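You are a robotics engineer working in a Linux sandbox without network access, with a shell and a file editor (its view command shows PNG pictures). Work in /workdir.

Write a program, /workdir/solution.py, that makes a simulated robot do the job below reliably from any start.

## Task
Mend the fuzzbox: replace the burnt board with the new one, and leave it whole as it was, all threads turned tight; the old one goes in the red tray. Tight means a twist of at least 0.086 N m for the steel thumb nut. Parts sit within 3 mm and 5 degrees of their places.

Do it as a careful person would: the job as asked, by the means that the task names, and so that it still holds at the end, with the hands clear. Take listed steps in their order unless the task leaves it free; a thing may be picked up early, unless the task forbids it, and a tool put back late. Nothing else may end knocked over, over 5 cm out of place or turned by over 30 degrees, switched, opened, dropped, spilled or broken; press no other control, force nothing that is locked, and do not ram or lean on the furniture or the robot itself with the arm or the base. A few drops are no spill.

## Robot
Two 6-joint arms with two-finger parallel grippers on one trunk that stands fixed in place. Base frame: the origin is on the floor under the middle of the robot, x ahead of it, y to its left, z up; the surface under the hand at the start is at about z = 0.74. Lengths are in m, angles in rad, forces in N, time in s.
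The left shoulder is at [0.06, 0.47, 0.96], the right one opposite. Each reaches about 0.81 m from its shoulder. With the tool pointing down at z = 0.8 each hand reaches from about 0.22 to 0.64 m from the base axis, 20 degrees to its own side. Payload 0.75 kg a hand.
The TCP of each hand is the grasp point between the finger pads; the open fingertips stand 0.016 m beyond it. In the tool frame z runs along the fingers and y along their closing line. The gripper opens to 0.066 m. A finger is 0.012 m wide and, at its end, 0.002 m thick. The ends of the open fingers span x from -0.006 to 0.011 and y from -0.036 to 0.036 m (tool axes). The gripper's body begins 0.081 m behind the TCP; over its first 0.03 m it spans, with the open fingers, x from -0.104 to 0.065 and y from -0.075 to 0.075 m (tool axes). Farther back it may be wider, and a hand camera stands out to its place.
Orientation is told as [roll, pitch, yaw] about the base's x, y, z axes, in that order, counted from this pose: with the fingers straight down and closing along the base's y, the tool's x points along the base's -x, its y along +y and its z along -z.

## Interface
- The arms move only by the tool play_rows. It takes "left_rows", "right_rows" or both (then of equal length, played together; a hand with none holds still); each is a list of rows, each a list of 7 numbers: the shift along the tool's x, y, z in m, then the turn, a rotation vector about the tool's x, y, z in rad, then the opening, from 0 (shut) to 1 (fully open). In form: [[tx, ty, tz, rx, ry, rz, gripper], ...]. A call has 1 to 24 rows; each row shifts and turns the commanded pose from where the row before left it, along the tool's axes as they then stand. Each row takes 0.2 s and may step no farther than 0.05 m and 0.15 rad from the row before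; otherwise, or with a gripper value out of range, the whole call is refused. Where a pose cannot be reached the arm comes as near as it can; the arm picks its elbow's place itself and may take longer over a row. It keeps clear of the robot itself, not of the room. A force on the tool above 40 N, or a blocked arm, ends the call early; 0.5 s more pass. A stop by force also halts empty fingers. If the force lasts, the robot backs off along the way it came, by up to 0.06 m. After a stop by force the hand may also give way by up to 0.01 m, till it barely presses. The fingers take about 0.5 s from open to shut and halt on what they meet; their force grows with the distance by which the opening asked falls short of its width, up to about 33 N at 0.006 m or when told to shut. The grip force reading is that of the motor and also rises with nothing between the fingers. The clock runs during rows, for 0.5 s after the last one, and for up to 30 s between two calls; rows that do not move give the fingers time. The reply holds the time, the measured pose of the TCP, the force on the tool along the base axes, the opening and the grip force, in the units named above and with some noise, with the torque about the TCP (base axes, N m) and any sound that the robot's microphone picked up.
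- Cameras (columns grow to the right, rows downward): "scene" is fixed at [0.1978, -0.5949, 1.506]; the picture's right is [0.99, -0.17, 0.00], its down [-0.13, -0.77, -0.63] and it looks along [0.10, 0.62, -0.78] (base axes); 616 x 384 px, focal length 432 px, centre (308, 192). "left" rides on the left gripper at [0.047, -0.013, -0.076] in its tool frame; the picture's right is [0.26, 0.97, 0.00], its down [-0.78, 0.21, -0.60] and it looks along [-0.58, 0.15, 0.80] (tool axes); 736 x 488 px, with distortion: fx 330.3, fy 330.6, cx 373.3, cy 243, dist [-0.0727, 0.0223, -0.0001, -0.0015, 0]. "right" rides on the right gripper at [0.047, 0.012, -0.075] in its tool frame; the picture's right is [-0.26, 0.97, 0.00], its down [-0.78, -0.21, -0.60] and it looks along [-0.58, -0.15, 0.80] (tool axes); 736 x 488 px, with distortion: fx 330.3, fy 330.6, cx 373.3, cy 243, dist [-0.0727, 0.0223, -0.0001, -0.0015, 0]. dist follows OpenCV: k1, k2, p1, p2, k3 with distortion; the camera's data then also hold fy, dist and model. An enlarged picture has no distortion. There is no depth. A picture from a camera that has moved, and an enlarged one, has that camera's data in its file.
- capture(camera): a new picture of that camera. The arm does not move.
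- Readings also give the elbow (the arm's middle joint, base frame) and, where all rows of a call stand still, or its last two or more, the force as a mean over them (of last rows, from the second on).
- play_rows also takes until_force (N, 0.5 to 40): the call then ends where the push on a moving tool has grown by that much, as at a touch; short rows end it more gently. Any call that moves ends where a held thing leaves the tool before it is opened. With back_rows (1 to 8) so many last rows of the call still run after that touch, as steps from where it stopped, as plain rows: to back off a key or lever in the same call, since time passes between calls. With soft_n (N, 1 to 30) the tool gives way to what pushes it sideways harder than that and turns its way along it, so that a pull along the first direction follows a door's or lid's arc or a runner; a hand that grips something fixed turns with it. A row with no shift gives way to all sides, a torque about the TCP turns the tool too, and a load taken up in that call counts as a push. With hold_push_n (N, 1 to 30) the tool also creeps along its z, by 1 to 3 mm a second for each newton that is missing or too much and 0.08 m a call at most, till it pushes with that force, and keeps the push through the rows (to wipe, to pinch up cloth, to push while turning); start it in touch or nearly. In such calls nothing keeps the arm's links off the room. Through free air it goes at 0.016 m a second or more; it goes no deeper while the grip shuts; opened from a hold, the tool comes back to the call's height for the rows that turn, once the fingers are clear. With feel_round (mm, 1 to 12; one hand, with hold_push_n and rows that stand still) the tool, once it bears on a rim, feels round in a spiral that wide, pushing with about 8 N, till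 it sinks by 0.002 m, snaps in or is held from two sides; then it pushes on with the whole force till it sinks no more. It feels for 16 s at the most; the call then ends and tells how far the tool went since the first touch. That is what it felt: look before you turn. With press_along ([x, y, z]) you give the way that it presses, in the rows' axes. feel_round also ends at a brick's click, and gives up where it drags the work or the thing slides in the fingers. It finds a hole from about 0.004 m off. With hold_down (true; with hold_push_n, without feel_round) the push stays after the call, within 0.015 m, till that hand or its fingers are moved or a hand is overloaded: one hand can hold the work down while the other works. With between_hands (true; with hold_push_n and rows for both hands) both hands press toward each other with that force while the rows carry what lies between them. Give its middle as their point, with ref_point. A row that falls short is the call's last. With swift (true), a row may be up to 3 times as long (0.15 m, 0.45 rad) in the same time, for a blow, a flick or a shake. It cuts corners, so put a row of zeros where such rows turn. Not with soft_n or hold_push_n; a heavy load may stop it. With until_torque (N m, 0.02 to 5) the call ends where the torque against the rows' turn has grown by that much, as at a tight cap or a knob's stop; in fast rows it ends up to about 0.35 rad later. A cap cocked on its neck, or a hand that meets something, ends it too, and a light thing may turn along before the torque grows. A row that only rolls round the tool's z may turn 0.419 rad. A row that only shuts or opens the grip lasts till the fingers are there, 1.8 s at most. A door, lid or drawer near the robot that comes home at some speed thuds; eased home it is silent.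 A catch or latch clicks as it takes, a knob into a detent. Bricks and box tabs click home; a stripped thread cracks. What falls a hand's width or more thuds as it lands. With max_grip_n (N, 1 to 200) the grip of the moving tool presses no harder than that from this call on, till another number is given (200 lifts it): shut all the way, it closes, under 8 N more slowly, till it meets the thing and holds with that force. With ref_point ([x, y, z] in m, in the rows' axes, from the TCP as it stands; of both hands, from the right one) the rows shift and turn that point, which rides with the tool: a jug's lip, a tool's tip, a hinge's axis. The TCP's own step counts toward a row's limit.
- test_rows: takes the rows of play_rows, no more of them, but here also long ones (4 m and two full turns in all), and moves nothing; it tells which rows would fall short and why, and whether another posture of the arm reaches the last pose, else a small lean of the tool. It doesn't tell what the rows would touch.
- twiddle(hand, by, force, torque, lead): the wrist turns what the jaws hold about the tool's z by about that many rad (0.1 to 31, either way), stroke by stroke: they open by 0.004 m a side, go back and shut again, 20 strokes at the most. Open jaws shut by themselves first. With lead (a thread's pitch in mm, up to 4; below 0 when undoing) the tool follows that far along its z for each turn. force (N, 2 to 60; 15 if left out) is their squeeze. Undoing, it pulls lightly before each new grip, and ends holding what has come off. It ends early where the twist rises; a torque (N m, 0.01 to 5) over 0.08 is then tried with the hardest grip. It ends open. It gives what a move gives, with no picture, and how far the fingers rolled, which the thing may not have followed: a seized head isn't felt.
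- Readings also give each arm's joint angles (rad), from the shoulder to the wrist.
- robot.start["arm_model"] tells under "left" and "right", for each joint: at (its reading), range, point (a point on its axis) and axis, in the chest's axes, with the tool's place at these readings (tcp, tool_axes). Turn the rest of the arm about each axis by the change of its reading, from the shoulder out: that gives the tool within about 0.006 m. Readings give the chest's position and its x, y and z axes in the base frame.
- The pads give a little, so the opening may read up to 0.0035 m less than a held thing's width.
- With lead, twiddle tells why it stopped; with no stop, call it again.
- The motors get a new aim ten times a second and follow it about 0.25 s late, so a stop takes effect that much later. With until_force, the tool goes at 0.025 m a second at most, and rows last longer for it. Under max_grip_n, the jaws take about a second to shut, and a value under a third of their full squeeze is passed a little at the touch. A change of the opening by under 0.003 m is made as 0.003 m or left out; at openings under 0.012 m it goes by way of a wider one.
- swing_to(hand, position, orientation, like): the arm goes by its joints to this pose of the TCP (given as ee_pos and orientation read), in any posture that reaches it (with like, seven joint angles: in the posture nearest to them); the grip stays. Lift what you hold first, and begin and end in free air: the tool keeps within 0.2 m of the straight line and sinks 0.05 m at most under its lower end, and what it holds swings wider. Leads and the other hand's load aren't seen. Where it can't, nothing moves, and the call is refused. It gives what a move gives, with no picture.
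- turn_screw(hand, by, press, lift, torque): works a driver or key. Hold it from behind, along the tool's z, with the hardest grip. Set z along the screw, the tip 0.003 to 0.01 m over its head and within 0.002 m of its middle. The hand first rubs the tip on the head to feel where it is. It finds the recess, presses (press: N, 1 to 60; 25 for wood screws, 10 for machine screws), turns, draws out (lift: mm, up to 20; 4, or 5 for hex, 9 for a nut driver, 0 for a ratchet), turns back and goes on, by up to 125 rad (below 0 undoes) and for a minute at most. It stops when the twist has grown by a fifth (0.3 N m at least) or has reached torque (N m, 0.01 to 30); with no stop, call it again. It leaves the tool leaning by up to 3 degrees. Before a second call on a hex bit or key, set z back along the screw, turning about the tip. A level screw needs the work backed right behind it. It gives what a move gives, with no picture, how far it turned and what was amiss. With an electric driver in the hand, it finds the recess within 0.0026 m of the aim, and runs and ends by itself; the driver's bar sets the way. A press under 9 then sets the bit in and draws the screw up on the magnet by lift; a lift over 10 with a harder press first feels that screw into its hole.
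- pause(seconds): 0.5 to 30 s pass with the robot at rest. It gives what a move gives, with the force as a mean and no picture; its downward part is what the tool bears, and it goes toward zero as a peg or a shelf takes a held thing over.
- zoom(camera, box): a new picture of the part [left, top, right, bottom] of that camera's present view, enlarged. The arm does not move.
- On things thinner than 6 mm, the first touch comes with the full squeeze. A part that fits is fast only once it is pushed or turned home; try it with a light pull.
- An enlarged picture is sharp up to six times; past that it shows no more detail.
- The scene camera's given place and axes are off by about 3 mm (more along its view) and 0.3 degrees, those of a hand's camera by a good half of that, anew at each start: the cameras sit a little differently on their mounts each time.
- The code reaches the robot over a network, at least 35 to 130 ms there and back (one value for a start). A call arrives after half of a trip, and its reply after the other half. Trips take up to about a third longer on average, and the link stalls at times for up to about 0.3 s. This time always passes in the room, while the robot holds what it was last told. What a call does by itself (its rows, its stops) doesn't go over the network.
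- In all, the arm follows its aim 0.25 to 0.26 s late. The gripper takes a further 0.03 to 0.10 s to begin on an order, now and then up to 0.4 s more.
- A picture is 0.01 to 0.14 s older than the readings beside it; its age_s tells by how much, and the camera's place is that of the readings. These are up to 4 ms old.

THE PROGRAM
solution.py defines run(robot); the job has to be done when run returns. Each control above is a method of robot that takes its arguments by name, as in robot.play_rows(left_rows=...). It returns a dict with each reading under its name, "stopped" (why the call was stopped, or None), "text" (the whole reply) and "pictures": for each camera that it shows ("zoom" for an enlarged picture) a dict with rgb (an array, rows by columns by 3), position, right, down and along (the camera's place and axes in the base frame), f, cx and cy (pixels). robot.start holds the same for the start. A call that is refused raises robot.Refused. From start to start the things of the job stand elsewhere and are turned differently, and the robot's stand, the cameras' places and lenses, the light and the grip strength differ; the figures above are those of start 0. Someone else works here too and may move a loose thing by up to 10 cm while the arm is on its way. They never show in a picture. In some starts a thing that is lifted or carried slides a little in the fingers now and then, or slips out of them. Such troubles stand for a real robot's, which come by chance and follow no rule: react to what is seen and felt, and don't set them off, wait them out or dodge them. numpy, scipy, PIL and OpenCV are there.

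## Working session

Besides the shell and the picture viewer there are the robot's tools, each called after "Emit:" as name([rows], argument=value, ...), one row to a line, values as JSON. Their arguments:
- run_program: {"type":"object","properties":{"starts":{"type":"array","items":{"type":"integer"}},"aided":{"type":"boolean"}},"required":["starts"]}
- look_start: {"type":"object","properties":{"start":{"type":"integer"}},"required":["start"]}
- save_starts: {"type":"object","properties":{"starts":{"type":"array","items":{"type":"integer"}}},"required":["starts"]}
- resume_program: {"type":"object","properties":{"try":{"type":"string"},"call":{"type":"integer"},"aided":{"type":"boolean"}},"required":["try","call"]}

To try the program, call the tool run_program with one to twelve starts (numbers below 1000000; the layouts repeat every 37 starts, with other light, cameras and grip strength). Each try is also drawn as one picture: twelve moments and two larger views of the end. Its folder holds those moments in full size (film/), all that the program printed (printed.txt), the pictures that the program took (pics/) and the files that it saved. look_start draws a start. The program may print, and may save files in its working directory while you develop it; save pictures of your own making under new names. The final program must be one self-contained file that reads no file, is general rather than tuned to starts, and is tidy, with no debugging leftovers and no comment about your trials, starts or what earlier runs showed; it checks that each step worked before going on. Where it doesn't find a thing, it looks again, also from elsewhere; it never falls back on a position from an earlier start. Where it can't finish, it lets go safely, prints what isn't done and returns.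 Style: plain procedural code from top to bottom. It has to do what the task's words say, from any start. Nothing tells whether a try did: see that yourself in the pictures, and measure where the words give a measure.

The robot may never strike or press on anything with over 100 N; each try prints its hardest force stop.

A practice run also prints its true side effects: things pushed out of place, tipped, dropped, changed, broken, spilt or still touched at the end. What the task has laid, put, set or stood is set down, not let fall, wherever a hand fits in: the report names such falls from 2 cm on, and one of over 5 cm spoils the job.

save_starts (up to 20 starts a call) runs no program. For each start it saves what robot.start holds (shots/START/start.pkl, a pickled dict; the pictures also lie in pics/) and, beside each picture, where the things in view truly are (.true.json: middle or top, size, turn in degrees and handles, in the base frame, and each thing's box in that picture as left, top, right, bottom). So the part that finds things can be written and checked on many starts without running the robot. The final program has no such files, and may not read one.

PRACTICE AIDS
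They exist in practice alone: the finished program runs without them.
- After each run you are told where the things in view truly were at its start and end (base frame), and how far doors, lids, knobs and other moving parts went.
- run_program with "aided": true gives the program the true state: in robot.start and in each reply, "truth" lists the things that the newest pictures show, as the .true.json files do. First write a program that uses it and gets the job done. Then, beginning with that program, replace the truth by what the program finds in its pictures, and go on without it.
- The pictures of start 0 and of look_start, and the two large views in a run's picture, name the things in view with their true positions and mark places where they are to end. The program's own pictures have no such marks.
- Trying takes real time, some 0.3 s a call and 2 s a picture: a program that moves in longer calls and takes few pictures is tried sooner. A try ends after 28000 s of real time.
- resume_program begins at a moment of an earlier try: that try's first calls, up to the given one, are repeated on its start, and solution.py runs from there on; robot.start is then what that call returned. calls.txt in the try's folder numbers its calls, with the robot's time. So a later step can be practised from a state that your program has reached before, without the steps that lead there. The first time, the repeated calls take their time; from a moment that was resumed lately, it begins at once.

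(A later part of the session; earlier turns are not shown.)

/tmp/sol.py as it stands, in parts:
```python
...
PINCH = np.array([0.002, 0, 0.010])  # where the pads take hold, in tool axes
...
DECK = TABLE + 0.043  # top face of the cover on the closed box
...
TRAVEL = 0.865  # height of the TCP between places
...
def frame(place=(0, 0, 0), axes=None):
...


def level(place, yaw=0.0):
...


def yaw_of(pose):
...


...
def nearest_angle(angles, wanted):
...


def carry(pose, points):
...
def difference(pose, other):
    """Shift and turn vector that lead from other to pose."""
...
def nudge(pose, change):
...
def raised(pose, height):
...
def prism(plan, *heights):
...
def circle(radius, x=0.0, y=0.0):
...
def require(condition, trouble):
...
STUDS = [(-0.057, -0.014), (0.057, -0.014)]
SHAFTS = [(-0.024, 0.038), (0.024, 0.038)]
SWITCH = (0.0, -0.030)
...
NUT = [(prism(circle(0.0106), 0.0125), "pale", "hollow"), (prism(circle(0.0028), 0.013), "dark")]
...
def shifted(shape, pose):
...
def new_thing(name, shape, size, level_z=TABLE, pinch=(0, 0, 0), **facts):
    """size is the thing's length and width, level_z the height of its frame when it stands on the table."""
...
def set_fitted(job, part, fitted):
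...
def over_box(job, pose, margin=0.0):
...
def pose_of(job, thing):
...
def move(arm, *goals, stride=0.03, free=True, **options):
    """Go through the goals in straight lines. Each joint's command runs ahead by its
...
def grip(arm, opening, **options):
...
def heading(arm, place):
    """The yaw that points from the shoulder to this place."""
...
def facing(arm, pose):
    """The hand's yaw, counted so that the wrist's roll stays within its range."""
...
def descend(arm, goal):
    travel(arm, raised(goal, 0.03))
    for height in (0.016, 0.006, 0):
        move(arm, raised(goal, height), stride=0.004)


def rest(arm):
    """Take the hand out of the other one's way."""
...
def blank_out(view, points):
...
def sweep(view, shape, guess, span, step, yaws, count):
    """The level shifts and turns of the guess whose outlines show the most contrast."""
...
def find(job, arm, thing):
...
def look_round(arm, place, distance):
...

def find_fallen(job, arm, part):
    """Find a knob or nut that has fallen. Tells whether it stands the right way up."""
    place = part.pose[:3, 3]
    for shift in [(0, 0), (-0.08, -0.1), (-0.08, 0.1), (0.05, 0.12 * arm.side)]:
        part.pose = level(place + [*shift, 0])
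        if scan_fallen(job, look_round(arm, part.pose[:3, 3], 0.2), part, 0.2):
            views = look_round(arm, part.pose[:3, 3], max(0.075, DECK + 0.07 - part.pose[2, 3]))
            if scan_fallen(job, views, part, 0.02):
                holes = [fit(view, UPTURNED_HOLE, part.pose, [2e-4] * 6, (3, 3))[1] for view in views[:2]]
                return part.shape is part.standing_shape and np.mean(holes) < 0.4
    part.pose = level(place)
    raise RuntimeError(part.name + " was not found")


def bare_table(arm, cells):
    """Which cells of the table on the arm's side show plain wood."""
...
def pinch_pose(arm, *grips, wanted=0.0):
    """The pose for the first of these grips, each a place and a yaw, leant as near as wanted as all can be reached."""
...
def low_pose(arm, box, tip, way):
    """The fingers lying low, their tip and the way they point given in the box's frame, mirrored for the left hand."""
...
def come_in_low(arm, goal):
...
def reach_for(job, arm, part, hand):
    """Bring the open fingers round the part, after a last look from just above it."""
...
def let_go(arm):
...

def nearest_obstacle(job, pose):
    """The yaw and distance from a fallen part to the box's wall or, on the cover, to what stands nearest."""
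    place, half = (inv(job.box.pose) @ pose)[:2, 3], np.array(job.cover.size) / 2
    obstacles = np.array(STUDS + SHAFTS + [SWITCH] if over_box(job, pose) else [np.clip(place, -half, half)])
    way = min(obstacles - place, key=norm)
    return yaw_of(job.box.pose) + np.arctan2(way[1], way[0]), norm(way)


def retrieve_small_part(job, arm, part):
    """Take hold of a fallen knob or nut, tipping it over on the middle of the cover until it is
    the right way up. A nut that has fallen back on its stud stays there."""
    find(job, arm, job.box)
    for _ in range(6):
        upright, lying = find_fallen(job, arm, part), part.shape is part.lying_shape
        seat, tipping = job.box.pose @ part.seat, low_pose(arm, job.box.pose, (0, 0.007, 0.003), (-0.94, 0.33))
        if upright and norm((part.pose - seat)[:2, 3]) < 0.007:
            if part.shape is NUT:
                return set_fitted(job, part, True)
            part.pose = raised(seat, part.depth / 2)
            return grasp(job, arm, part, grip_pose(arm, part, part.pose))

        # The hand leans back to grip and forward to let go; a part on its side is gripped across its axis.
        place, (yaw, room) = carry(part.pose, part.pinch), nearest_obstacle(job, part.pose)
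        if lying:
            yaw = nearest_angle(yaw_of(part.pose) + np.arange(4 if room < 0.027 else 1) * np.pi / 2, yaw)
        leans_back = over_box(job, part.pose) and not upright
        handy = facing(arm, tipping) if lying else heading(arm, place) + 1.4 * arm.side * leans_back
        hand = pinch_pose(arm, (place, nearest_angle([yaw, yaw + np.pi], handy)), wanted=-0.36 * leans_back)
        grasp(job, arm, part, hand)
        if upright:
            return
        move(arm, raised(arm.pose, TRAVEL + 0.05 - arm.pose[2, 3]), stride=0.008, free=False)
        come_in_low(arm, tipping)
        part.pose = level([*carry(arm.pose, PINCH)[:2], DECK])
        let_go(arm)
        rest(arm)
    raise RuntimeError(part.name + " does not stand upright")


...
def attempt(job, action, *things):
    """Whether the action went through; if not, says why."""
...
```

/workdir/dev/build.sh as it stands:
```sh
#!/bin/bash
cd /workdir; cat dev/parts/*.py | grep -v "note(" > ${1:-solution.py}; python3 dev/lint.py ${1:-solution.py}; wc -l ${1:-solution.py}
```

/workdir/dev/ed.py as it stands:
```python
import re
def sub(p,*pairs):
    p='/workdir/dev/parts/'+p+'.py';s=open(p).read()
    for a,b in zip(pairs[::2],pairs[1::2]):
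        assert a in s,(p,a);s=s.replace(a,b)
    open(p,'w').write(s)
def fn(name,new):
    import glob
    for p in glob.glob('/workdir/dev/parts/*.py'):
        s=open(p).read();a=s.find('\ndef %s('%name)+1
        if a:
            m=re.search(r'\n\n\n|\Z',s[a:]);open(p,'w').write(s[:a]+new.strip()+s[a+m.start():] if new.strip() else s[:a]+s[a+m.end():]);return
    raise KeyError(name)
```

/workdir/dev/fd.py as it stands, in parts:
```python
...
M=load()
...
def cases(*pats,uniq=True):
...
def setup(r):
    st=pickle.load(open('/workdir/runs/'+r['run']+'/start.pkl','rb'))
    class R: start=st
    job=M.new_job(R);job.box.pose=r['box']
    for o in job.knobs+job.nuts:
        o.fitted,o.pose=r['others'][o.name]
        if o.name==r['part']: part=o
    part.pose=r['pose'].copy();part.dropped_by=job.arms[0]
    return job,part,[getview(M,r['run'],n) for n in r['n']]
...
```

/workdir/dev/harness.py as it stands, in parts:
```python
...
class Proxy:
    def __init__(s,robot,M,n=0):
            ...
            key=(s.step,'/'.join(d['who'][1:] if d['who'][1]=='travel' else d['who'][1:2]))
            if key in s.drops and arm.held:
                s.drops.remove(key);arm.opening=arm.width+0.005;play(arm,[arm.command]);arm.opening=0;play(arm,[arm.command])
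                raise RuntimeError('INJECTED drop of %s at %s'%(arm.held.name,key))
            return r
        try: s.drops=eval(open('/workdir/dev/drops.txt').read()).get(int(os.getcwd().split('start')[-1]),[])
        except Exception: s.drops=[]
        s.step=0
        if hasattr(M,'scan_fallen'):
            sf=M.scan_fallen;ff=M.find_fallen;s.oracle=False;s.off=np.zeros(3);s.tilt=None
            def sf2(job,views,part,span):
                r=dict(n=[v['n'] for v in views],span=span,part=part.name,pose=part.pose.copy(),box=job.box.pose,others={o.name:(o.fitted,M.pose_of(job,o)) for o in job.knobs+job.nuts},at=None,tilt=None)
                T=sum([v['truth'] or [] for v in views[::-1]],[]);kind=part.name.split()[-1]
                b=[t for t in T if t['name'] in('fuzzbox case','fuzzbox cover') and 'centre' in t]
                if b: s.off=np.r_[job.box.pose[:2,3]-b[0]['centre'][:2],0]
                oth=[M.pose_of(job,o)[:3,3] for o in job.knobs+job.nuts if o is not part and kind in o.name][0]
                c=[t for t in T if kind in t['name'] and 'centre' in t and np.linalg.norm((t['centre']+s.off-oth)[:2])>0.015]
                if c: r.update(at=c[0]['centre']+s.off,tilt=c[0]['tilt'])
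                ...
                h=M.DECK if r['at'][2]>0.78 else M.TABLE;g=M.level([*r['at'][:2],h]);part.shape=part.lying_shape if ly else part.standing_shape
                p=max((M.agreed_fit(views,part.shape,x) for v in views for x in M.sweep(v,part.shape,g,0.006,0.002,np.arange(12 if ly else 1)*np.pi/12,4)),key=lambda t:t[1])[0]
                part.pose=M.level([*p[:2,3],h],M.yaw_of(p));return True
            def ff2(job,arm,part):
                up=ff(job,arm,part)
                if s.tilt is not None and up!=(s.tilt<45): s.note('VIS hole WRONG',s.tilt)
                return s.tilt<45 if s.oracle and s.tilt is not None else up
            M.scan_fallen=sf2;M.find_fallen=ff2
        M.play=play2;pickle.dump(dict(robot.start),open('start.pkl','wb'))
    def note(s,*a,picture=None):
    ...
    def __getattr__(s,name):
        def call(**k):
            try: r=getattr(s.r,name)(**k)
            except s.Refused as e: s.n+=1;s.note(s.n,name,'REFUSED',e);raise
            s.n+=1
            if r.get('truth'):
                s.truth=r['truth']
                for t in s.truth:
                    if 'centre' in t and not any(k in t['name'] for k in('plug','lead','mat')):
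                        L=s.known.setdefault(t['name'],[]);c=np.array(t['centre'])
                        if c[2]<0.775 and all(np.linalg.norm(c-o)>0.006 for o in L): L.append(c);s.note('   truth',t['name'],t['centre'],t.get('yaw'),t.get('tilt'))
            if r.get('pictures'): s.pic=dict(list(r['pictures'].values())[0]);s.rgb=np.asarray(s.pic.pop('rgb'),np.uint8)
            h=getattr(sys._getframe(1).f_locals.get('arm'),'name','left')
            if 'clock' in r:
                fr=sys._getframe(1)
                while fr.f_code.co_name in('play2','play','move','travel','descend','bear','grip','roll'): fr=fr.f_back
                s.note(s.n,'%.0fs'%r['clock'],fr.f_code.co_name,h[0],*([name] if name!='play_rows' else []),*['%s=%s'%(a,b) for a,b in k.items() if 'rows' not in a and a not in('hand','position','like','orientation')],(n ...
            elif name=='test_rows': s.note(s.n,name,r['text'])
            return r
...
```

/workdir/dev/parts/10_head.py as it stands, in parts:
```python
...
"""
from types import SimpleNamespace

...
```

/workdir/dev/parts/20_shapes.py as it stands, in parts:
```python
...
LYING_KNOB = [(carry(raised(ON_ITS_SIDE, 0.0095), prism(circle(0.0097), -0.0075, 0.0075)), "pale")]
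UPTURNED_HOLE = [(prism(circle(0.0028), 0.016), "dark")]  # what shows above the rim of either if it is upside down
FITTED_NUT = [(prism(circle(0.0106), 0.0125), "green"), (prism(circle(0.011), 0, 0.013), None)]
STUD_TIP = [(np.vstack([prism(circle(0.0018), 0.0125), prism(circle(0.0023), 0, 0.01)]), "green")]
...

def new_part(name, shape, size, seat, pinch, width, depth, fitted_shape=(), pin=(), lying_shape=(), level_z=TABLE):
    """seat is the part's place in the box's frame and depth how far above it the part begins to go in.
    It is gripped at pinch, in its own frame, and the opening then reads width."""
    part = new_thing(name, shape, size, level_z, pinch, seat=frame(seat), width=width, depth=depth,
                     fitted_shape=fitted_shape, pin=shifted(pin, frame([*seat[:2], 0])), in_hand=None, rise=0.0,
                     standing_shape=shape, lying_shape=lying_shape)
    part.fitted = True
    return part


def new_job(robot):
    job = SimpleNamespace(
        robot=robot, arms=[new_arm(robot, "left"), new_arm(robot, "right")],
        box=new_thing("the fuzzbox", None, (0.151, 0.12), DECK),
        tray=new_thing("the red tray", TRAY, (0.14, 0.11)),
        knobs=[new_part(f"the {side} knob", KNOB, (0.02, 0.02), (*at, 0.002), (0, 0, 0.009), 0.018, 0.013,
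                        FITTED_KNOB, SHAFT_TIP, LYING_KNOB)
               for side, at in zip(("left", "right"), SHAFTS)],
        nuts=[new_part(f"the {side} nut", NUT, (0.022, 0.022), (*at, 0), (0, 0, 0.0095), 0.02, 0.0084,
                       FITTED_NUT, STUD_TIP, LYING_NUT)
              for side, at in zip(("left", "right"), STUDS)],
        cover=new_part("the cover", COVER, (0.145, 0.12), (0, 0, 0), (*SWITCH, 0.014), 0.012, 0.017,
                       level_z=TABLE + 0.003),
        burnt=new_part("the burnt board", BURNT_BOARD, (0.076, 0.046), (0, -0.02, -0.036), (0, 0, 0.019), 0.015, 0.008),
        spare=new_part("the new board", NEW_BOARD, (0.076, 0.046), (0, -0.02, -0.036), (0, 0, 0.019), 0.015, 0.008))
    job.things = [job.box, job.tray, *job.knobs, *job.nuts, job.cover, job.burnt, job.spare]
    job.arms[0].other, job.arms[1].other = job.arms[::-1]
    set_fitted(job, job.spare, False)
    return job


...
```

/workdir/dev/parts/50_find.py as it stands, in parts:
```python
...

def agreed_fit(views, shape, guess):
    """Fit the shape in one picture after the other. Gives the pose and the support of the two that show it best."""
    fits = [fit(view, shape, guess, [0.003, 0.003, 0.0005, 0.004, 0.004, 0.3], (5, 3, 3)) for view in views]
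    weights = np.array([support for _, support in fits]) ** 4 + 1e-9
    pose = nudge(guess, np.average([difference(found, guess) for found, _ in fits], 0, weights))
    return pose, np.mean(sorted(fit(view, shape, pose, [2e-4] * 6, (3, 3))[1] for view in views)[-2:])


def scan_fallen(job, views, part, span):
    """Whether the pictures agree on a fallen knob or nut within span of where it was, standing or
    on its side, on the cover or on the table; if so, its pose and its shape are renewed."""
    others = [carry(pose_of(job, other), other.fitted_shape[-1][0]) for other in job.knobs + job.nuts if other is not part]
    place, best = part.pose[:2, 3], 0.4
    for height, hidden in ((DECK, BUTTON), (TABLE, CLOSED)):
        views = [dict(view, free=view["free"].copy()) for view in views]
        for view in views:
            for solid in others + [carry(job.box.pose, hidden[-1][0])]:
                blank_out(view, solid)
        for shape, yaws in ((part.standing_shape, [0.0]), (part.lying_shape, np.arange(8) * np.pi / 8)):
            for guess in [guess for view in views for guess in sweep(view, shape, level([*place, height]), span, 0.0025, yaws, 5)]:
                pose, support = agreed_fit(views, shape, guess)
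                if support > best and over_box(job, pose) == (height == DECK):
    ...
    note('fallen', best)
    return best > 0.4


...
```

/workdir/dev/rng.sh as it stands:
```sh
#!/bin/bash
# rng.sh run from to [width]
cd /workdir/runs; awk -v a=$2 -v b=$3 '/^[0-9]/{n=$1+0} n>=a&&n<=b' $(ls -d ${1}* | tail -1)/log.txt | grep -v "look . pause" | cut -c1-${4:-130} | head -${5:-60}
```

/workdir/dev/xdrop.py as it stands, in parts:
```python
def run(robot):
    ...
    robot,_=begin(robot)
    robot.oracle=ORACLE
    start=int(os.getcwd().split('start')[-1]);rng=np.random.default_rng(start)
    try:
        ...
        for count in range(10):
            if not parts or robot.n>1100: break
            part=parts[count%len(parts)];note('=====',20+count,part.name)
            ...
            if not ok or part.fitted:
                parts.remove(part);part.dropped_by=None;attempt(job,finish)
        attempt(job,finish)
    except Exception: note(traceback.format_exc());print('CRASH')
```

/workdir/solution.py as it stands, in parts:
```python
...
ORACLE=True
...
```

View /tmp/a.png

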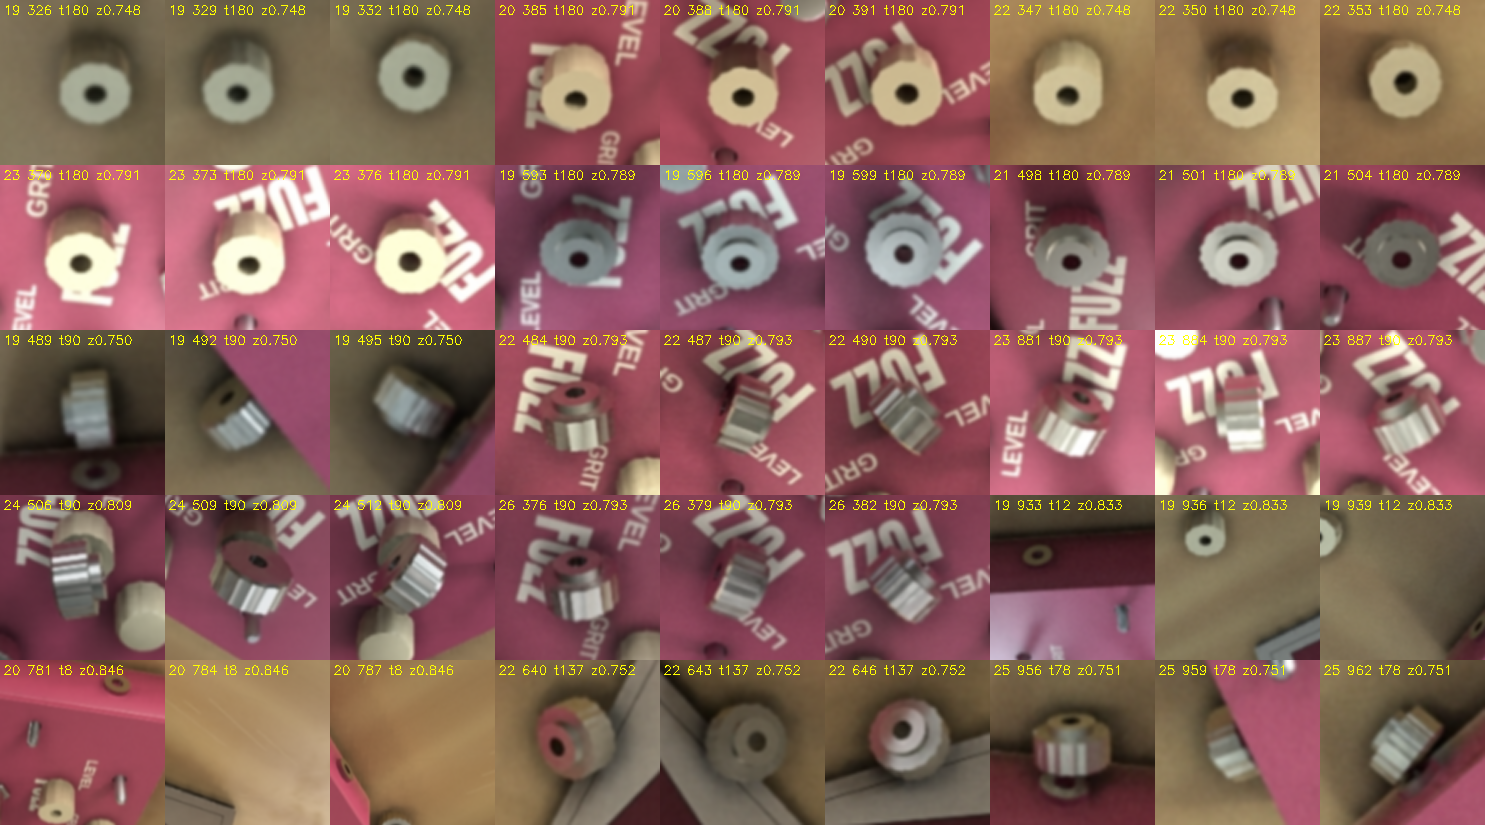

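```bash
cd /workdir/dev; cat > /tmp/t.py <<'E'
import sys;sys.path.insert(0,'/workdir/dev')
from fd import *
globals().update({k:v for k,v in M.__dict__.items() if k[:2]!='__' and k not in('run',)})
UN=[(prism(circle(0.0106), 0.0092), "pale", "hollow"), NUT[1]]
UK=[(prism(circle(0.0095), 0.0158), "pale", "hollow"), (prism(circle(0.003), 0.016), "dark")]
SH={'nut':[NUT,UN,LYING_NUT],'knob':[KNOB,UK,LYING_KNOB,KNOB[:1]]}
res={}
for r in cases('045'):
    if r['far'] or r['at'][2]>0.8 or 4<r['tilt']%90<75: continue
    job,part,V=setup(r);h=DECK if r['at'][2]>0.78 else TABLE;g=level([*r['at'][:2],h]);o=[]
    for v in V: blank_out(v,carry(r['box'],(BUTTON if h==DECK else CLOSED)[-1][0]))
    for k,sh in enumerate(SH[r['kind']]):
        o.append(max(agreed_fit(V,sh,x)[1] for v in V for x in sweep(v,sh,g,0.01,0.0025,np.arange(8 if k==2 else 1)*np.pi/8,3)))
    res.setdefault((r['kind'],r['lie']),[]).append(('^' if h==DECK else '_')+'/'.join('%02d'%(x*100) for x in o))
for k in sorted(res): print(k,*res[k])
E
time python3 /tmp/t.py
```

```text
('knob', 'D') _37/88/45/41 ^46/83/34/36 _48/85/43/39 ^50/83/33/43 ^42/83/32/32 ^48/81/31/36 _52/89/52/41 ^45/82/35/32
('knob', 'L') _49/32/76/38 ^44/36/82/46 _46/35/68/49 _38/30/75/43 _36/24/52/33 ^38/23/48/27 _47/33/83/47
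('knob', 'U') ^79/34/47/74 _74/42/46/75 ^76/35/37/68
('nut', 'D') ^71/70/33 ^47/80/26 ^52/77/21 ^54/66/27 ^62/76/33 _73/84/24 ^64/70/27 _63/73/34 _71/87/24
('nut', 'L') _20/20/64 ^25/32/52 ^28/26/52 ^29/24/54 ^27/28/51 ^23/23/63 _30/32/53 ^33/25/65 ^34/24/65
('nut', 'U') _82/59/26 ^76/50/33 _81/54/26 _85/56/25 _82/61/28 _70/58/31 _68/56/32 _82/60/26 _80/50/25 ^76/48/22 _76/56/25 ^80/52/25 ^77/40/27 ^82/39/22 _84/60/24 _83/58/31 ^83/45/25 ^81/43/26 _88/55/28 _82/57/28 ^79/47/28 ^75/51/22 ^79/52/22
real	0m26.543s
user	0m26.652s
sys	0m0.524s
```

```bash
cd /workdir/dev; cat > /tmp/t.py <<'E'
import sys;sys.path.insert(0,'/workdir/dev')
from fd import *
globals().update({k:v for k,v in M.__dict__.items() if k[:2]!='__' and k not in('run',)})
def UN(z,r=0.0106): return [(prism(circle(r), z), "pale", "hollow"), NUT[1]]
def af(views,shape,guess):
    fits = [fit(view, shape, guess, [0.003, 0.003, 0.0005, 0.004, 0.004, 0.3], (5, 3, 3)) for view in views]
    weights = np.array([support for _, support in fits]) ** 4 + 1e-9
    pose = nudge(guess, np.average([difference(found, guess) for found, _ in fits], 0, weights))
    a=[fit(view, shape, pose, [2e-4] * 6, (3, 3))[1] for view in views]
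    b=[s*np.exp(-(norm((f-pose)[:3,3])/0.005)**2) for f,s in fits]
    return np.mean(a),np.mean(b)
res={}
for r in cases('045'):
    if r['far'] or r['at'][2]>0.8 or 4<r['tilt']%90<75 or r['kind']!='nut' or r['lie']=='L': continue
    job,part,V=setup(r);h=DECK if r['at'][2]>0.78 else TABLE;g=level([*r['at'][:2],h]);o=[]
    for v in V: blank_out(v,carry(r['box'],(BUTTON if h==DECK else CLOSED)[-1][0]))
    for sh in (NUT,UN(.008),UN(.0086),UN(.0092)):
        o.append(np.max([af(V,sh,x) for v in V for x in sweep(v,sh,g,0.01,0.0025,[0],3)],0))
    res.setdefault(r['lie'],[]).append(o)
for k in res:
    A=np.array(res[k])
    for j in (0,1):
        for i in (1,2,3): print(k,j,i,((A[:,i,j]-A[:,0,j])*100).round().astype(int),A[:,i,j].mean().round(2))
E
python3 /tmp/t.py
```

```text
U 0 1 [-46 -39 -39 -41 -30 -34 -28 -46 -43 -38 -30 -48 -36 -54 -43 -41 -42 -45 -50 -41 -41 -38 -43] 0.36
U 0 2 [-39 -35 -40 -36 -32 -28 -18 -43 -41 -35 -30 -44 -40 -51 -40 -39 -45 -49 -48 -39 -41 -32 -39] 0.38
U 0 3 [-33 -35 -33 -37 -29 -23 -18 -34 -36 -32 -27 -38 -38 -44 -35 -32 -42 -43 -46 -35 -38 -29 -33] 0.43
U 1 1 [-35 -37 -35 -32 -31 -20 -22 -34 -30 -38 -31 -37 -36 -44 -35 -30 -47 -33 -34 -32 -38 -35 -37] 0.47
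U 1 2 [-32 -34 -35 -30 -24 -15 -18 -29 -24 -35 -25 -32 -32 -41 -29 -26 -39 -31 -27 -22 -34 -34 -35] 0.51
U 1 3 [-26 -26 -31 -25 -19 -13  -9 -24 -22 -32 -20 -25 -30 -39 -27 -25 -30 -25 -23 -19 -30 -28 -33] 0.56
D 0 1 [-11   8  14   0  -1  -4  -5  -8  14] 0.55
D 0 2 [-1 20 24 14 10  3  7 -3 20] 0.65
D 0 3 [ 6 33 34 19 19 15  9 16 25] 0.74
D 1 1 [ -8  -9 -11 -15 -15  -3 -12  -9  -5] 0.57
D 1 2 [-2  2  5  0 -7  6 -1 -3 11] 0.68
D 1 3 [ 0 11 12  9  6  8  4  0 14] 0.74
```

```bash
cd /workdir/dev; grep -B14 "truth red tray" ../runs/045_start23/log.txt | grep -v "pause" | tail -n +12 | grep -A3 -B12 "0.36[0-9], -0.3[56]" | cut -c1-120 | head -24; grep "^spot\|^down" ../runs/045_start23/log.txt | cut -c1-100; ./rng.sh 045_start25 964 970 150 10
```

```text
   LIE truth [0.338, -0.255, 0.749] 90
338 505s look_from r [ 340.9 -253.1  798.2] F [2 1 4] Tz 0.04 w 66.0/0
  see 340 glimpse right knob sup 0.65 at [ 337.7 -254.6  740.2] d [-0.6 -0.1  0.2 -0.   0.   0. ]
  see 340 glimpse right knob sup 0.65 at [ 337.7 -254.6  740.2] d [-0.6 -0.1  0.2 -0.   0.   0. ]
341 508s reach_for r [ 340.4 -252.9  789.3] F [1 2 4] Tz -0.03 w 33.0/0
342 509s reach_for r [ 339.9 -253.8  781.2] F [-3 -2 19] Tz 0.0 w 33.3/1
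343 511s reach_for r [ 339.8 -253.2  761.8] F [0 0 4] Tz 0.05 w 33.0/0
   truth red tray [0.365, -0.368, 0.752] -84.0 0
spot the cover 0.016697537383818198 [0.316 0.42  0.743]
spot the right knob 0.03460917190498325 [ 0.316 -0.204  0.74 ]
down the right knob [ 0.3 -0.1 -0.2 -0.  -1.5  2.6]
spot the right nut 0.02929141742454925 [ 0.388 -0.2    0.74 ]
down the right nut [ 1.2  1.9 -0.   2.4 -0.5 -4.8]
down the right nut [  -0.8    1.7    0.2   -0.    -4.2 2313.5]
down the right nut [   1.1    1.3   -0.1    0.2   -1.3 -872.4]
down the right nut [   1.3    0.4    0.6   -2.3    1.7 -499.6]
down the right nut [   0.5   -0.3    0.5    0.5    0.9 1098.2]
  see 965 glimpse right nut sup 0.51 at [397.7 -37.4 740. ] d [ 0.5  0.4  0.  -0.   0.   0. ]
  see 965 glimpse right nut sup 0.58 at [395.8 -37.5 739.9] d [-1.3  0.4 -0.1 -0.   0.   0. ]
966 1626s reach_for r [392.7 -35.8 787.9] F [-5 -6  4] Tz -0.13 w 34.2/0
967 1627s reach_for r [395.3 -35.3 787.1] F [-2 -3 19] Tz -0.16 w 33.6/0
968 1629s reach_for r [396.8 -35.  786.3] F [-12 -17  33] Tz -0.34 w 32.7/0
969 1631s reach_for r [397.2 -34.6 785.9] F [-1 -1  0] Tz -0.05 w 34.5/0 stopped in row 6 (right hand): the force on the tool passed its limit at 47 N
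TROUBLE recover the right hand was stopped: stopped in row 6 (right hand): the force on the tool passed its limit at 47 N (the readings are from after
970 1632s swing l swing_to [295.2 380.2 972.3] F [ 0 -1  0] Tz 0.02 w 66.0/0
```

```bash
cd /workdir/dev; PYTHONPATH=. python3 - <<'E'
from ed import *
sub('20_shapes','''UPTURNED_HOLE = [(prism(circle(0.0028), 0.016), "dark")]  # what shows above the rim of either if it is upside down
''','''UPTURNED_NUT = [(prism(circle(0.0106), 0.0095), "pale", "hollow"), (prism(circle(0.0028), 0.013), "dark")]
UPTURNED_KNOB = [(prism(circle(0.0095), 0.0158), "pale", "hollow"), (prism(circle(0.003), 0.016), "dark")]
''','FITTED_KNOB, SHAFT_TIP, LYING_KNOB)','FITTED_KNOB, SHAFT_TIP, (LYING_KNOB, UPTURNED_KNOB))','STUD_TIP, LYING_NUT)','STUD_TIP, (LYING_NUT, UPTURNED_NUT))')
fn('new_part','''
def new_part(name, shape, size, seat, pinch, width, depth, fitted_shape=(), pin=(), tumbled=((), ()), level_z=TABLE):
    """seat is the part's place in the box's frame and depth how far above it the part begins to go in.
    It is gripped at pinch, in its own frame, and the opening then reads width."""
    part = new_thing(name, shape, size, level_z, pinch, seat=frame(seat), width=width, depth=depth,
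                     fitted_shape=fitted_shape, pin=shifted(pin, frame([*seat[:2], 0])), in_hand=None, rise=0.0)
    part.upright_shape, part.lying_shape, part.upturned_shape = shape, *tumbled
    part.fitted = True
    return part
''')
fn('agreed_fit','''
def agreed_fit(views, shape, guess):
    """The pose of a small shape on which the pictures agree, and their mean support for it."""
    fits = [fit(view, shape, guess, [0.003, 0.003, 0.0005, 0.004, 0.004, 0.3], (5, 3, 3)) for view in views]
    weights = np.array([support for _, support in fits]) ** 4 + 1e-9
    pose = nudge(guess, np.average([difference(found, guess) for found, _ in fits], 0, weights))
    return pose, np.mean([fit(view, shape, pose, [2e-4] * 6, (3, 3))[1] for view in views])
''')
fn('scan_fallen','''
def scan_fallen(job, views, part, place, span):
    """The ways in which the pictures may show a fallen knob or nut within span of the place, on the
    cover or on the table, each as its support, pose and shape, the likeliest first."""
    found = []
    hidden = [carry(pose_of(job, other), other.fitted_shape[-1][0])
              for other in job.knobs + job.nuts if other is not part]
    for height, in_the_way in ((DECK, BUTTON), (TABLE, CLOSED)):
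        for view, solid in product(views, hidden + [carry(job.box.pose, in_the_way[-1][0])]):
            blank_out(view, solid)
        for view, shape in product(views, (part.upright_shape, part.lying_shape, part.upturned_shape)):
            yaws = np.arange(8 if shape is part.lying_shape else 1) * np.pi / 8
            for guess in sweep(view, shape, level([*place[:2], height]), span, 0.0025, yaws, 5):
                if over_box(job, guess) == (height == DECK):
                    pose, support = agreed_fit(views, shape, guess)
                    found.append((support, level([*pose[:2, 3], height], yaw_of(pose)), shape))
    return sorted(found, key=lambda way: -way[0])
''')
sub('10_head','from types import','from itertools import product\nfrom types import')
E
cat > fe.py <<'E'
import sys;sys.path.insert(0,'/workdir/dev')
from fd import *
from multiprocessing import Pool
cv2.setNumThreads(1)
def one(r):
    job,part,V=setup(r);t=time.time();F=M.scan_fallen(job,V,part,r['pose'][:3,3],r['span'])
    name=lambda s:'U' if s is part.upright_shape else 'L' if s is part.lying_shape else 'D'
    ok=lambda f:np.linalg.norm(f[1][:3,3]+[0,0,.008]-r['at'])<0.012 and (r['far'] or name(f[2])==r['lie'])
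    g=max([f[0] for f in F if ok(f)],default=0);b=max([f for f in F if not ok(f)],key=lambda f:f[0],default=(0,np.eye(4),None))
    return r,g,b[0],name(b[2]),(M.inv(r['box'])@b[1])[:3,3],time.time()-t
if __name__=='__main__':
    R=Pool(2).map(one,[r for r in cases(*sys.argv[1:]) if r['at'][2]<0.8],1)
    for far in (True,False):
        for k in('knob','nut'):
            for l in 'ULD': print('far' if far else 'near',k,l,*['%02d/%02d'%(g*100,b*100) for r,g,b,*_ in R if (r['far'],r['kind'],r['lie'])==(far,k,l)])
    for r,g,b,n,p,t in R:
        if g<b: print(r['run'],r['n'][0],r['kind'],r['tilt'],r['at'].round(3),'%.2f %.2f'%(g,b),n,p.round(3))
    print('time',max(x[-1] for x in R))
E
time python3 fe.py 045
```

```text
far knob U 78/31 73/37 70/22
far knob L 40/34 71/29 15/28 64/36 44/45 37/17 36/28
far knob D 85/31 76/33 78/29 79/28 78/42 81/28 50/26 86/36
far nut U 86/27 79/24 87/24 85/27 83/34 73/24 65/34 87/37 85/39 85/45 47/24 87/30 54/32 85/30 57/23 85/38 85/35 84/26 87/25 87/24 88/39 87/33 88/31
far nut L 62/29 46/25 61/29 48/43 62/44 61/24 49/23 58/23 32/30
far nut D 80/25 85/26 79/32 84/31 85/32 39/59 84/27 83/37 62/28 78/22
near knob U 75/36 73/41 70/36
near knob L 69/43 73/38 64/42 67/33 46/31 47/32 82/42
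near knob D 87/39 72/40 82/45 79/46 75/39 72/34 88/50 82/40
near nut U 78/50 72/38 75/45 81/47 80/51 67/45 63/40 78/48 74/44 74/43 72/49 78/44 65/40 78/38 82/53 82/49 80/40 79/40 88/53 81/53 76/42 69/41 74/44
near nut L 47/19 48/23 42/24 58/40 50/22 49/24 45/21 54/22 37/33
near nut D 71/58 82/50 81/39 77/46 79/64 20/35 85/67 73/58 71/54 89/57
045_start22 631 nut 137 [0.515 0.175 0.752] 0.39 0.59 U [-0.145  0.072 -0.043]
045_start22 640 nut 137 [0.515 0.175 0.752] 0.21 0.36 L [-0.101  0.12  -0.043]
045_start23 322 knob 90 [ 0.337 -0.254  0.749] 0.16 0.29 D [ 0.068  0.184 -0.043]
045_start25 463 knob 90 [0.501 0.132 0.749] 0.44 0.46 L [-0.01  -0.001 -0.   ]
time 7.756938695907593
real	3m34.632s
user	6m47.108s
sys	0m15.713s
```

```bash
cd /workdir/dev; PYTHONPATH=. python3 - <<'E'
from ed import *
sub('50_find','''                if over_box(job, guess) == (height == DECK):
''','''                if over_box(job, guess) == (height == DECK) and 0.22 < guess[0, 3] < job.box.home[0, 3] + 0.14:
''','''    return sorted(found, key=lambda way: -way[0])
''','''    found.sort(key=lambda way: -way[0])
    return [way for count, way in enumerate(found)
            if way[0] > 0.3 and all(norm((way[1] - better[1])[:3, 3]) > 0.02 for better in found[:count])]
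''')
fn('find_fallen','''
def find_fallen(job, arm, part):
    """Find a fallen knob or nut from afar and see from near by how it lies; its pose and shape are renewed."""
    best = (0.36, None, None)
    for place in part.pose[:3, 3] + [(0, 0, 0), (-0.06, -0.1, 0), (-0.06, 0.1, 0)]:
        for _, pose, _ in scan_fallen(job, look_round(arm, place, 0.2), part, place, 0.2)[:3]:
            if best[0] < 0.55:
                views = look_round(arm, pose[:3, 3], max(0.075, DECK + 0.07 - pose[2, 3]))
                best = max([best] + scan_fallen(job, views, part, pose[:3, 3], 0.02), key=lambda way: way[0])
        if best[0] > 0.45:
            break
    require(best[2], part.name + " was not found")
    note('fallen', best[0])
    _, part.pose, part.shape = best
''')
sub('30_arm','''        move(arm, raised(goal, height), stride=0.004)
''','''        move(arm, raised(goal, height), stride=0.004)
        require(arm.pose[2, 3] < goal[2, 3] + height + 0.007, f"the {arm.name} hand met something on its way down")
''')
fn('grasp','''
def take_hold(job, arm, part, tolerance=0.003):
    grip(arm, 0)
    require(abs(arm.width - part.width) < tolerance, "the fingers missed " + part.name)
    part.in_hand = inv(arm.pose) @ pose_of(job, part)
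    part.in_hand[1, 3] -= carry(part.in_hand, part.pinch)[1]
    arm.held, arm.snapped = part, False


def grasp(job, arm, part, hand):
    reach_for(job, arm, part, hand)
    take_hold(job, arm, part)
''')
fn('nearest_obstacle','''
def nearest_obstacle(job, pose):
    """The yaw and distance from a fallen part to the nearest wall or, on the cover, to what stands nearest."""
    obstacles = carry(job.box.pose, prism(STUDS + SHAFTS + [SWITCH], 0))
    if not over_box(job, pose):
        obstacles = []
        for thing in (job.box, job.tray):
            half, place = np.r_[thing.size, 0] / 2, (inv(thing.pose) @ pose)[:3, 3]
            obstacles.extend(carry(thing.pose, np.clip(place + [X, -X, Y, -Y], -half, half)))
    way = min((obstacles - pose[:3, 3])[:, :2], key=norm)
    return np.arctan2(way[1], way[0]), norm(way)


def fallen_grip_pose(job, arm, part, tipping_yaw):
    """How to grip a fallen knob or nut: across its axis if there is room, else with the fingers along what is
    nearest. On the cover the hand leans back, so that it can tip the part farther forward."""
    place, (toward, room) = carry(part.pose, part.pinch), nearest_obstacle(job, part.pose)
    on_cover, lying = over_box(job, part.pose), part.shape is part.lying_shape
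    yaw = yaw_of(part.pose) if lying and room > (0.028 if on_cover else 0.04) else toward
    handy = heading(arm, place) + 1.4 * arm.side * (on_cover and part.shape is part.upturned_shape)
    yaw = nearest_angle([yaw, yaw + np.pi], tipping_yaw if lying else handy)
    lean = -0.36 * (part.shape is not part.upright_shape) if on_cover else 0.2 * np.cos(yaw - toward) * (room < 0.02)
    return pinch_pose(arm, (place, yaw), wanted=lean)
''')
fn('retrieve_small_part','''
def retrieve_small_part(job, arm, part):
    """Take hold of a fallen knob or nut, tipping it over on the middle of the cover until it is
    the right way up. A nut that has fallen back on its stud stays there."""
    find(job, arm, job.box)
    seat, tipping = job.box.pose @ part.seat, low_pose(arm, job.box.pose, (0, 0.007, 0.003), (-0.94, 0.33))
    for _ in range(6):
        find_fallen(job, arm, part)
        upright = part.shape is part.upright_shape
        note('LIE', part.name, 'lying' if part.shape is part.lying_shape else 'upright' if upright else 'upturned', part.pose[:3, 3], yaw_of(part.pose))
        if upright and norm((part.pose - seat)[:2, 3]) < 0.007:
            if part.shape is NUT:
                return set_fitted(job, part, True)
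            part.pose = raised(seat, part.depth / 2)
        arm.opening = part.width + 0.015
        descend(arm, fallen_grip_pose(job, arm, part, facing(arm, tipping)))
        take_hold(job, arm, part, 0.003 if upright else 0.013)
        if upright:
            return
        move(arm, raised(arm.pose, TRAVEL + 0.05 - arm.pose[2, 3]), stride=0.008, free=False)
        come_in_low(arm, tipping)
        part.pose = level([*carry(arm.pose, PINCH)[:2], DECK])
        let_go(arm)
        rest(arm)
    raise RuntimeError(part.name + " does not stand upright")
''')
s=open('harness.py').read()
a=s.index("        if hasattr(M,'scan_fallen')");b=s.index("        M.play=play2;")
s=s[:a]+'''        sf=M.scan_fallen;ff=M.find_fallen;s.off=np.zeros(3);s.last=None
        def sf2(job,views,part,place,span):
            r=dict(n=[v['n'] for v in views],span=span,part=part.name,pose=M.level(place),box=job.box.pose,home=job.box.home,others={o.name:(o.fitted,M.pose_of(job,o)) for o in job.knobs+job.nuts},at=None,tilt=None)
            T=sum([v['truth'] or [] for v in views[::-1]],[]);kind=part.name.split()[-1]
            b=[t for t in T if t['name'] in('fuzzbox case','fuzzbox cover') and 'centre' in t]
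            if b: s.off=np.r_[job.box.pose[:2,3]-b[0]['centre'][:2],0]
            oth=[M.pose_of(job,o)[:3,3] for o in job.knobs+job.nuts if o is not part and kind in o.name][0]
            c=[t for t in T if kind in t['name'] and 'centre' in t and np.linalg.norm((t['centre']+s.off-oth)[:2])>0.015]
            if c: r.update(at=c[0]['centre']+s.off,tilt=c[0]['tilt']);s.last=r
            pickle.dump(r,open('fallen.pkl','ab'));return sf(job,views,part,place,span)
        def ff2(job,arm,part):
            s.last=None
            try: ff(job,arm,part)
            except RuntimeError: s.note('VIS',s.n,'x x',s.last and (s.last['tilt'],s.last['at'].round(2)),'MISSED');raise
            r=s.last
            if r:
                good=np.linalg.norm(part.pose[:3,3]+[0,0,.008]-r['at'])<0.012 and part.shape is (part.upright_shape if r['tilt']<45 else part.lying_shape if r['tilt']<135 else part.upturned_shape)
                s.note('VIS',s.n,'x x',r['tilt'],r['at'].round(2),'good' if good else 'WRONG')
        M.scan_fallen=sf2;M.find_fallen=ff2
'''+s[b:]
s=s.replace("            if r.get('truth'):\n","            if r.get('pictures') and 'truth' in r and not r['truth']: s.truth=[]\n            if r.get('truth'):\n")
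open('harness.py','w').write(s)
s=open('xdrop.py').read()
s=s.replace("    robot.oracle=ORACLE\n","").replace("robot.n>1100","robot.n>800").replace("parts.remove(part);part.dropped_by=None;attempt(job,finish)","parts.remove(part)\n                if not ok: break")
open('xdrop.py','w').write(s)
s=open('fd.py').read();s=s.replace("job.box.pose=r['box']","job.box.pose=r['box'];job.box.home=r.get('home',r['box'])");open('fd.py','w').write(s)
E
./build.sh /tmp/sol.py; cat hdr.py xdrop.py > ../solution.py
```

```text
unused ['run']
long []
1446 /tmp/sol.py
```

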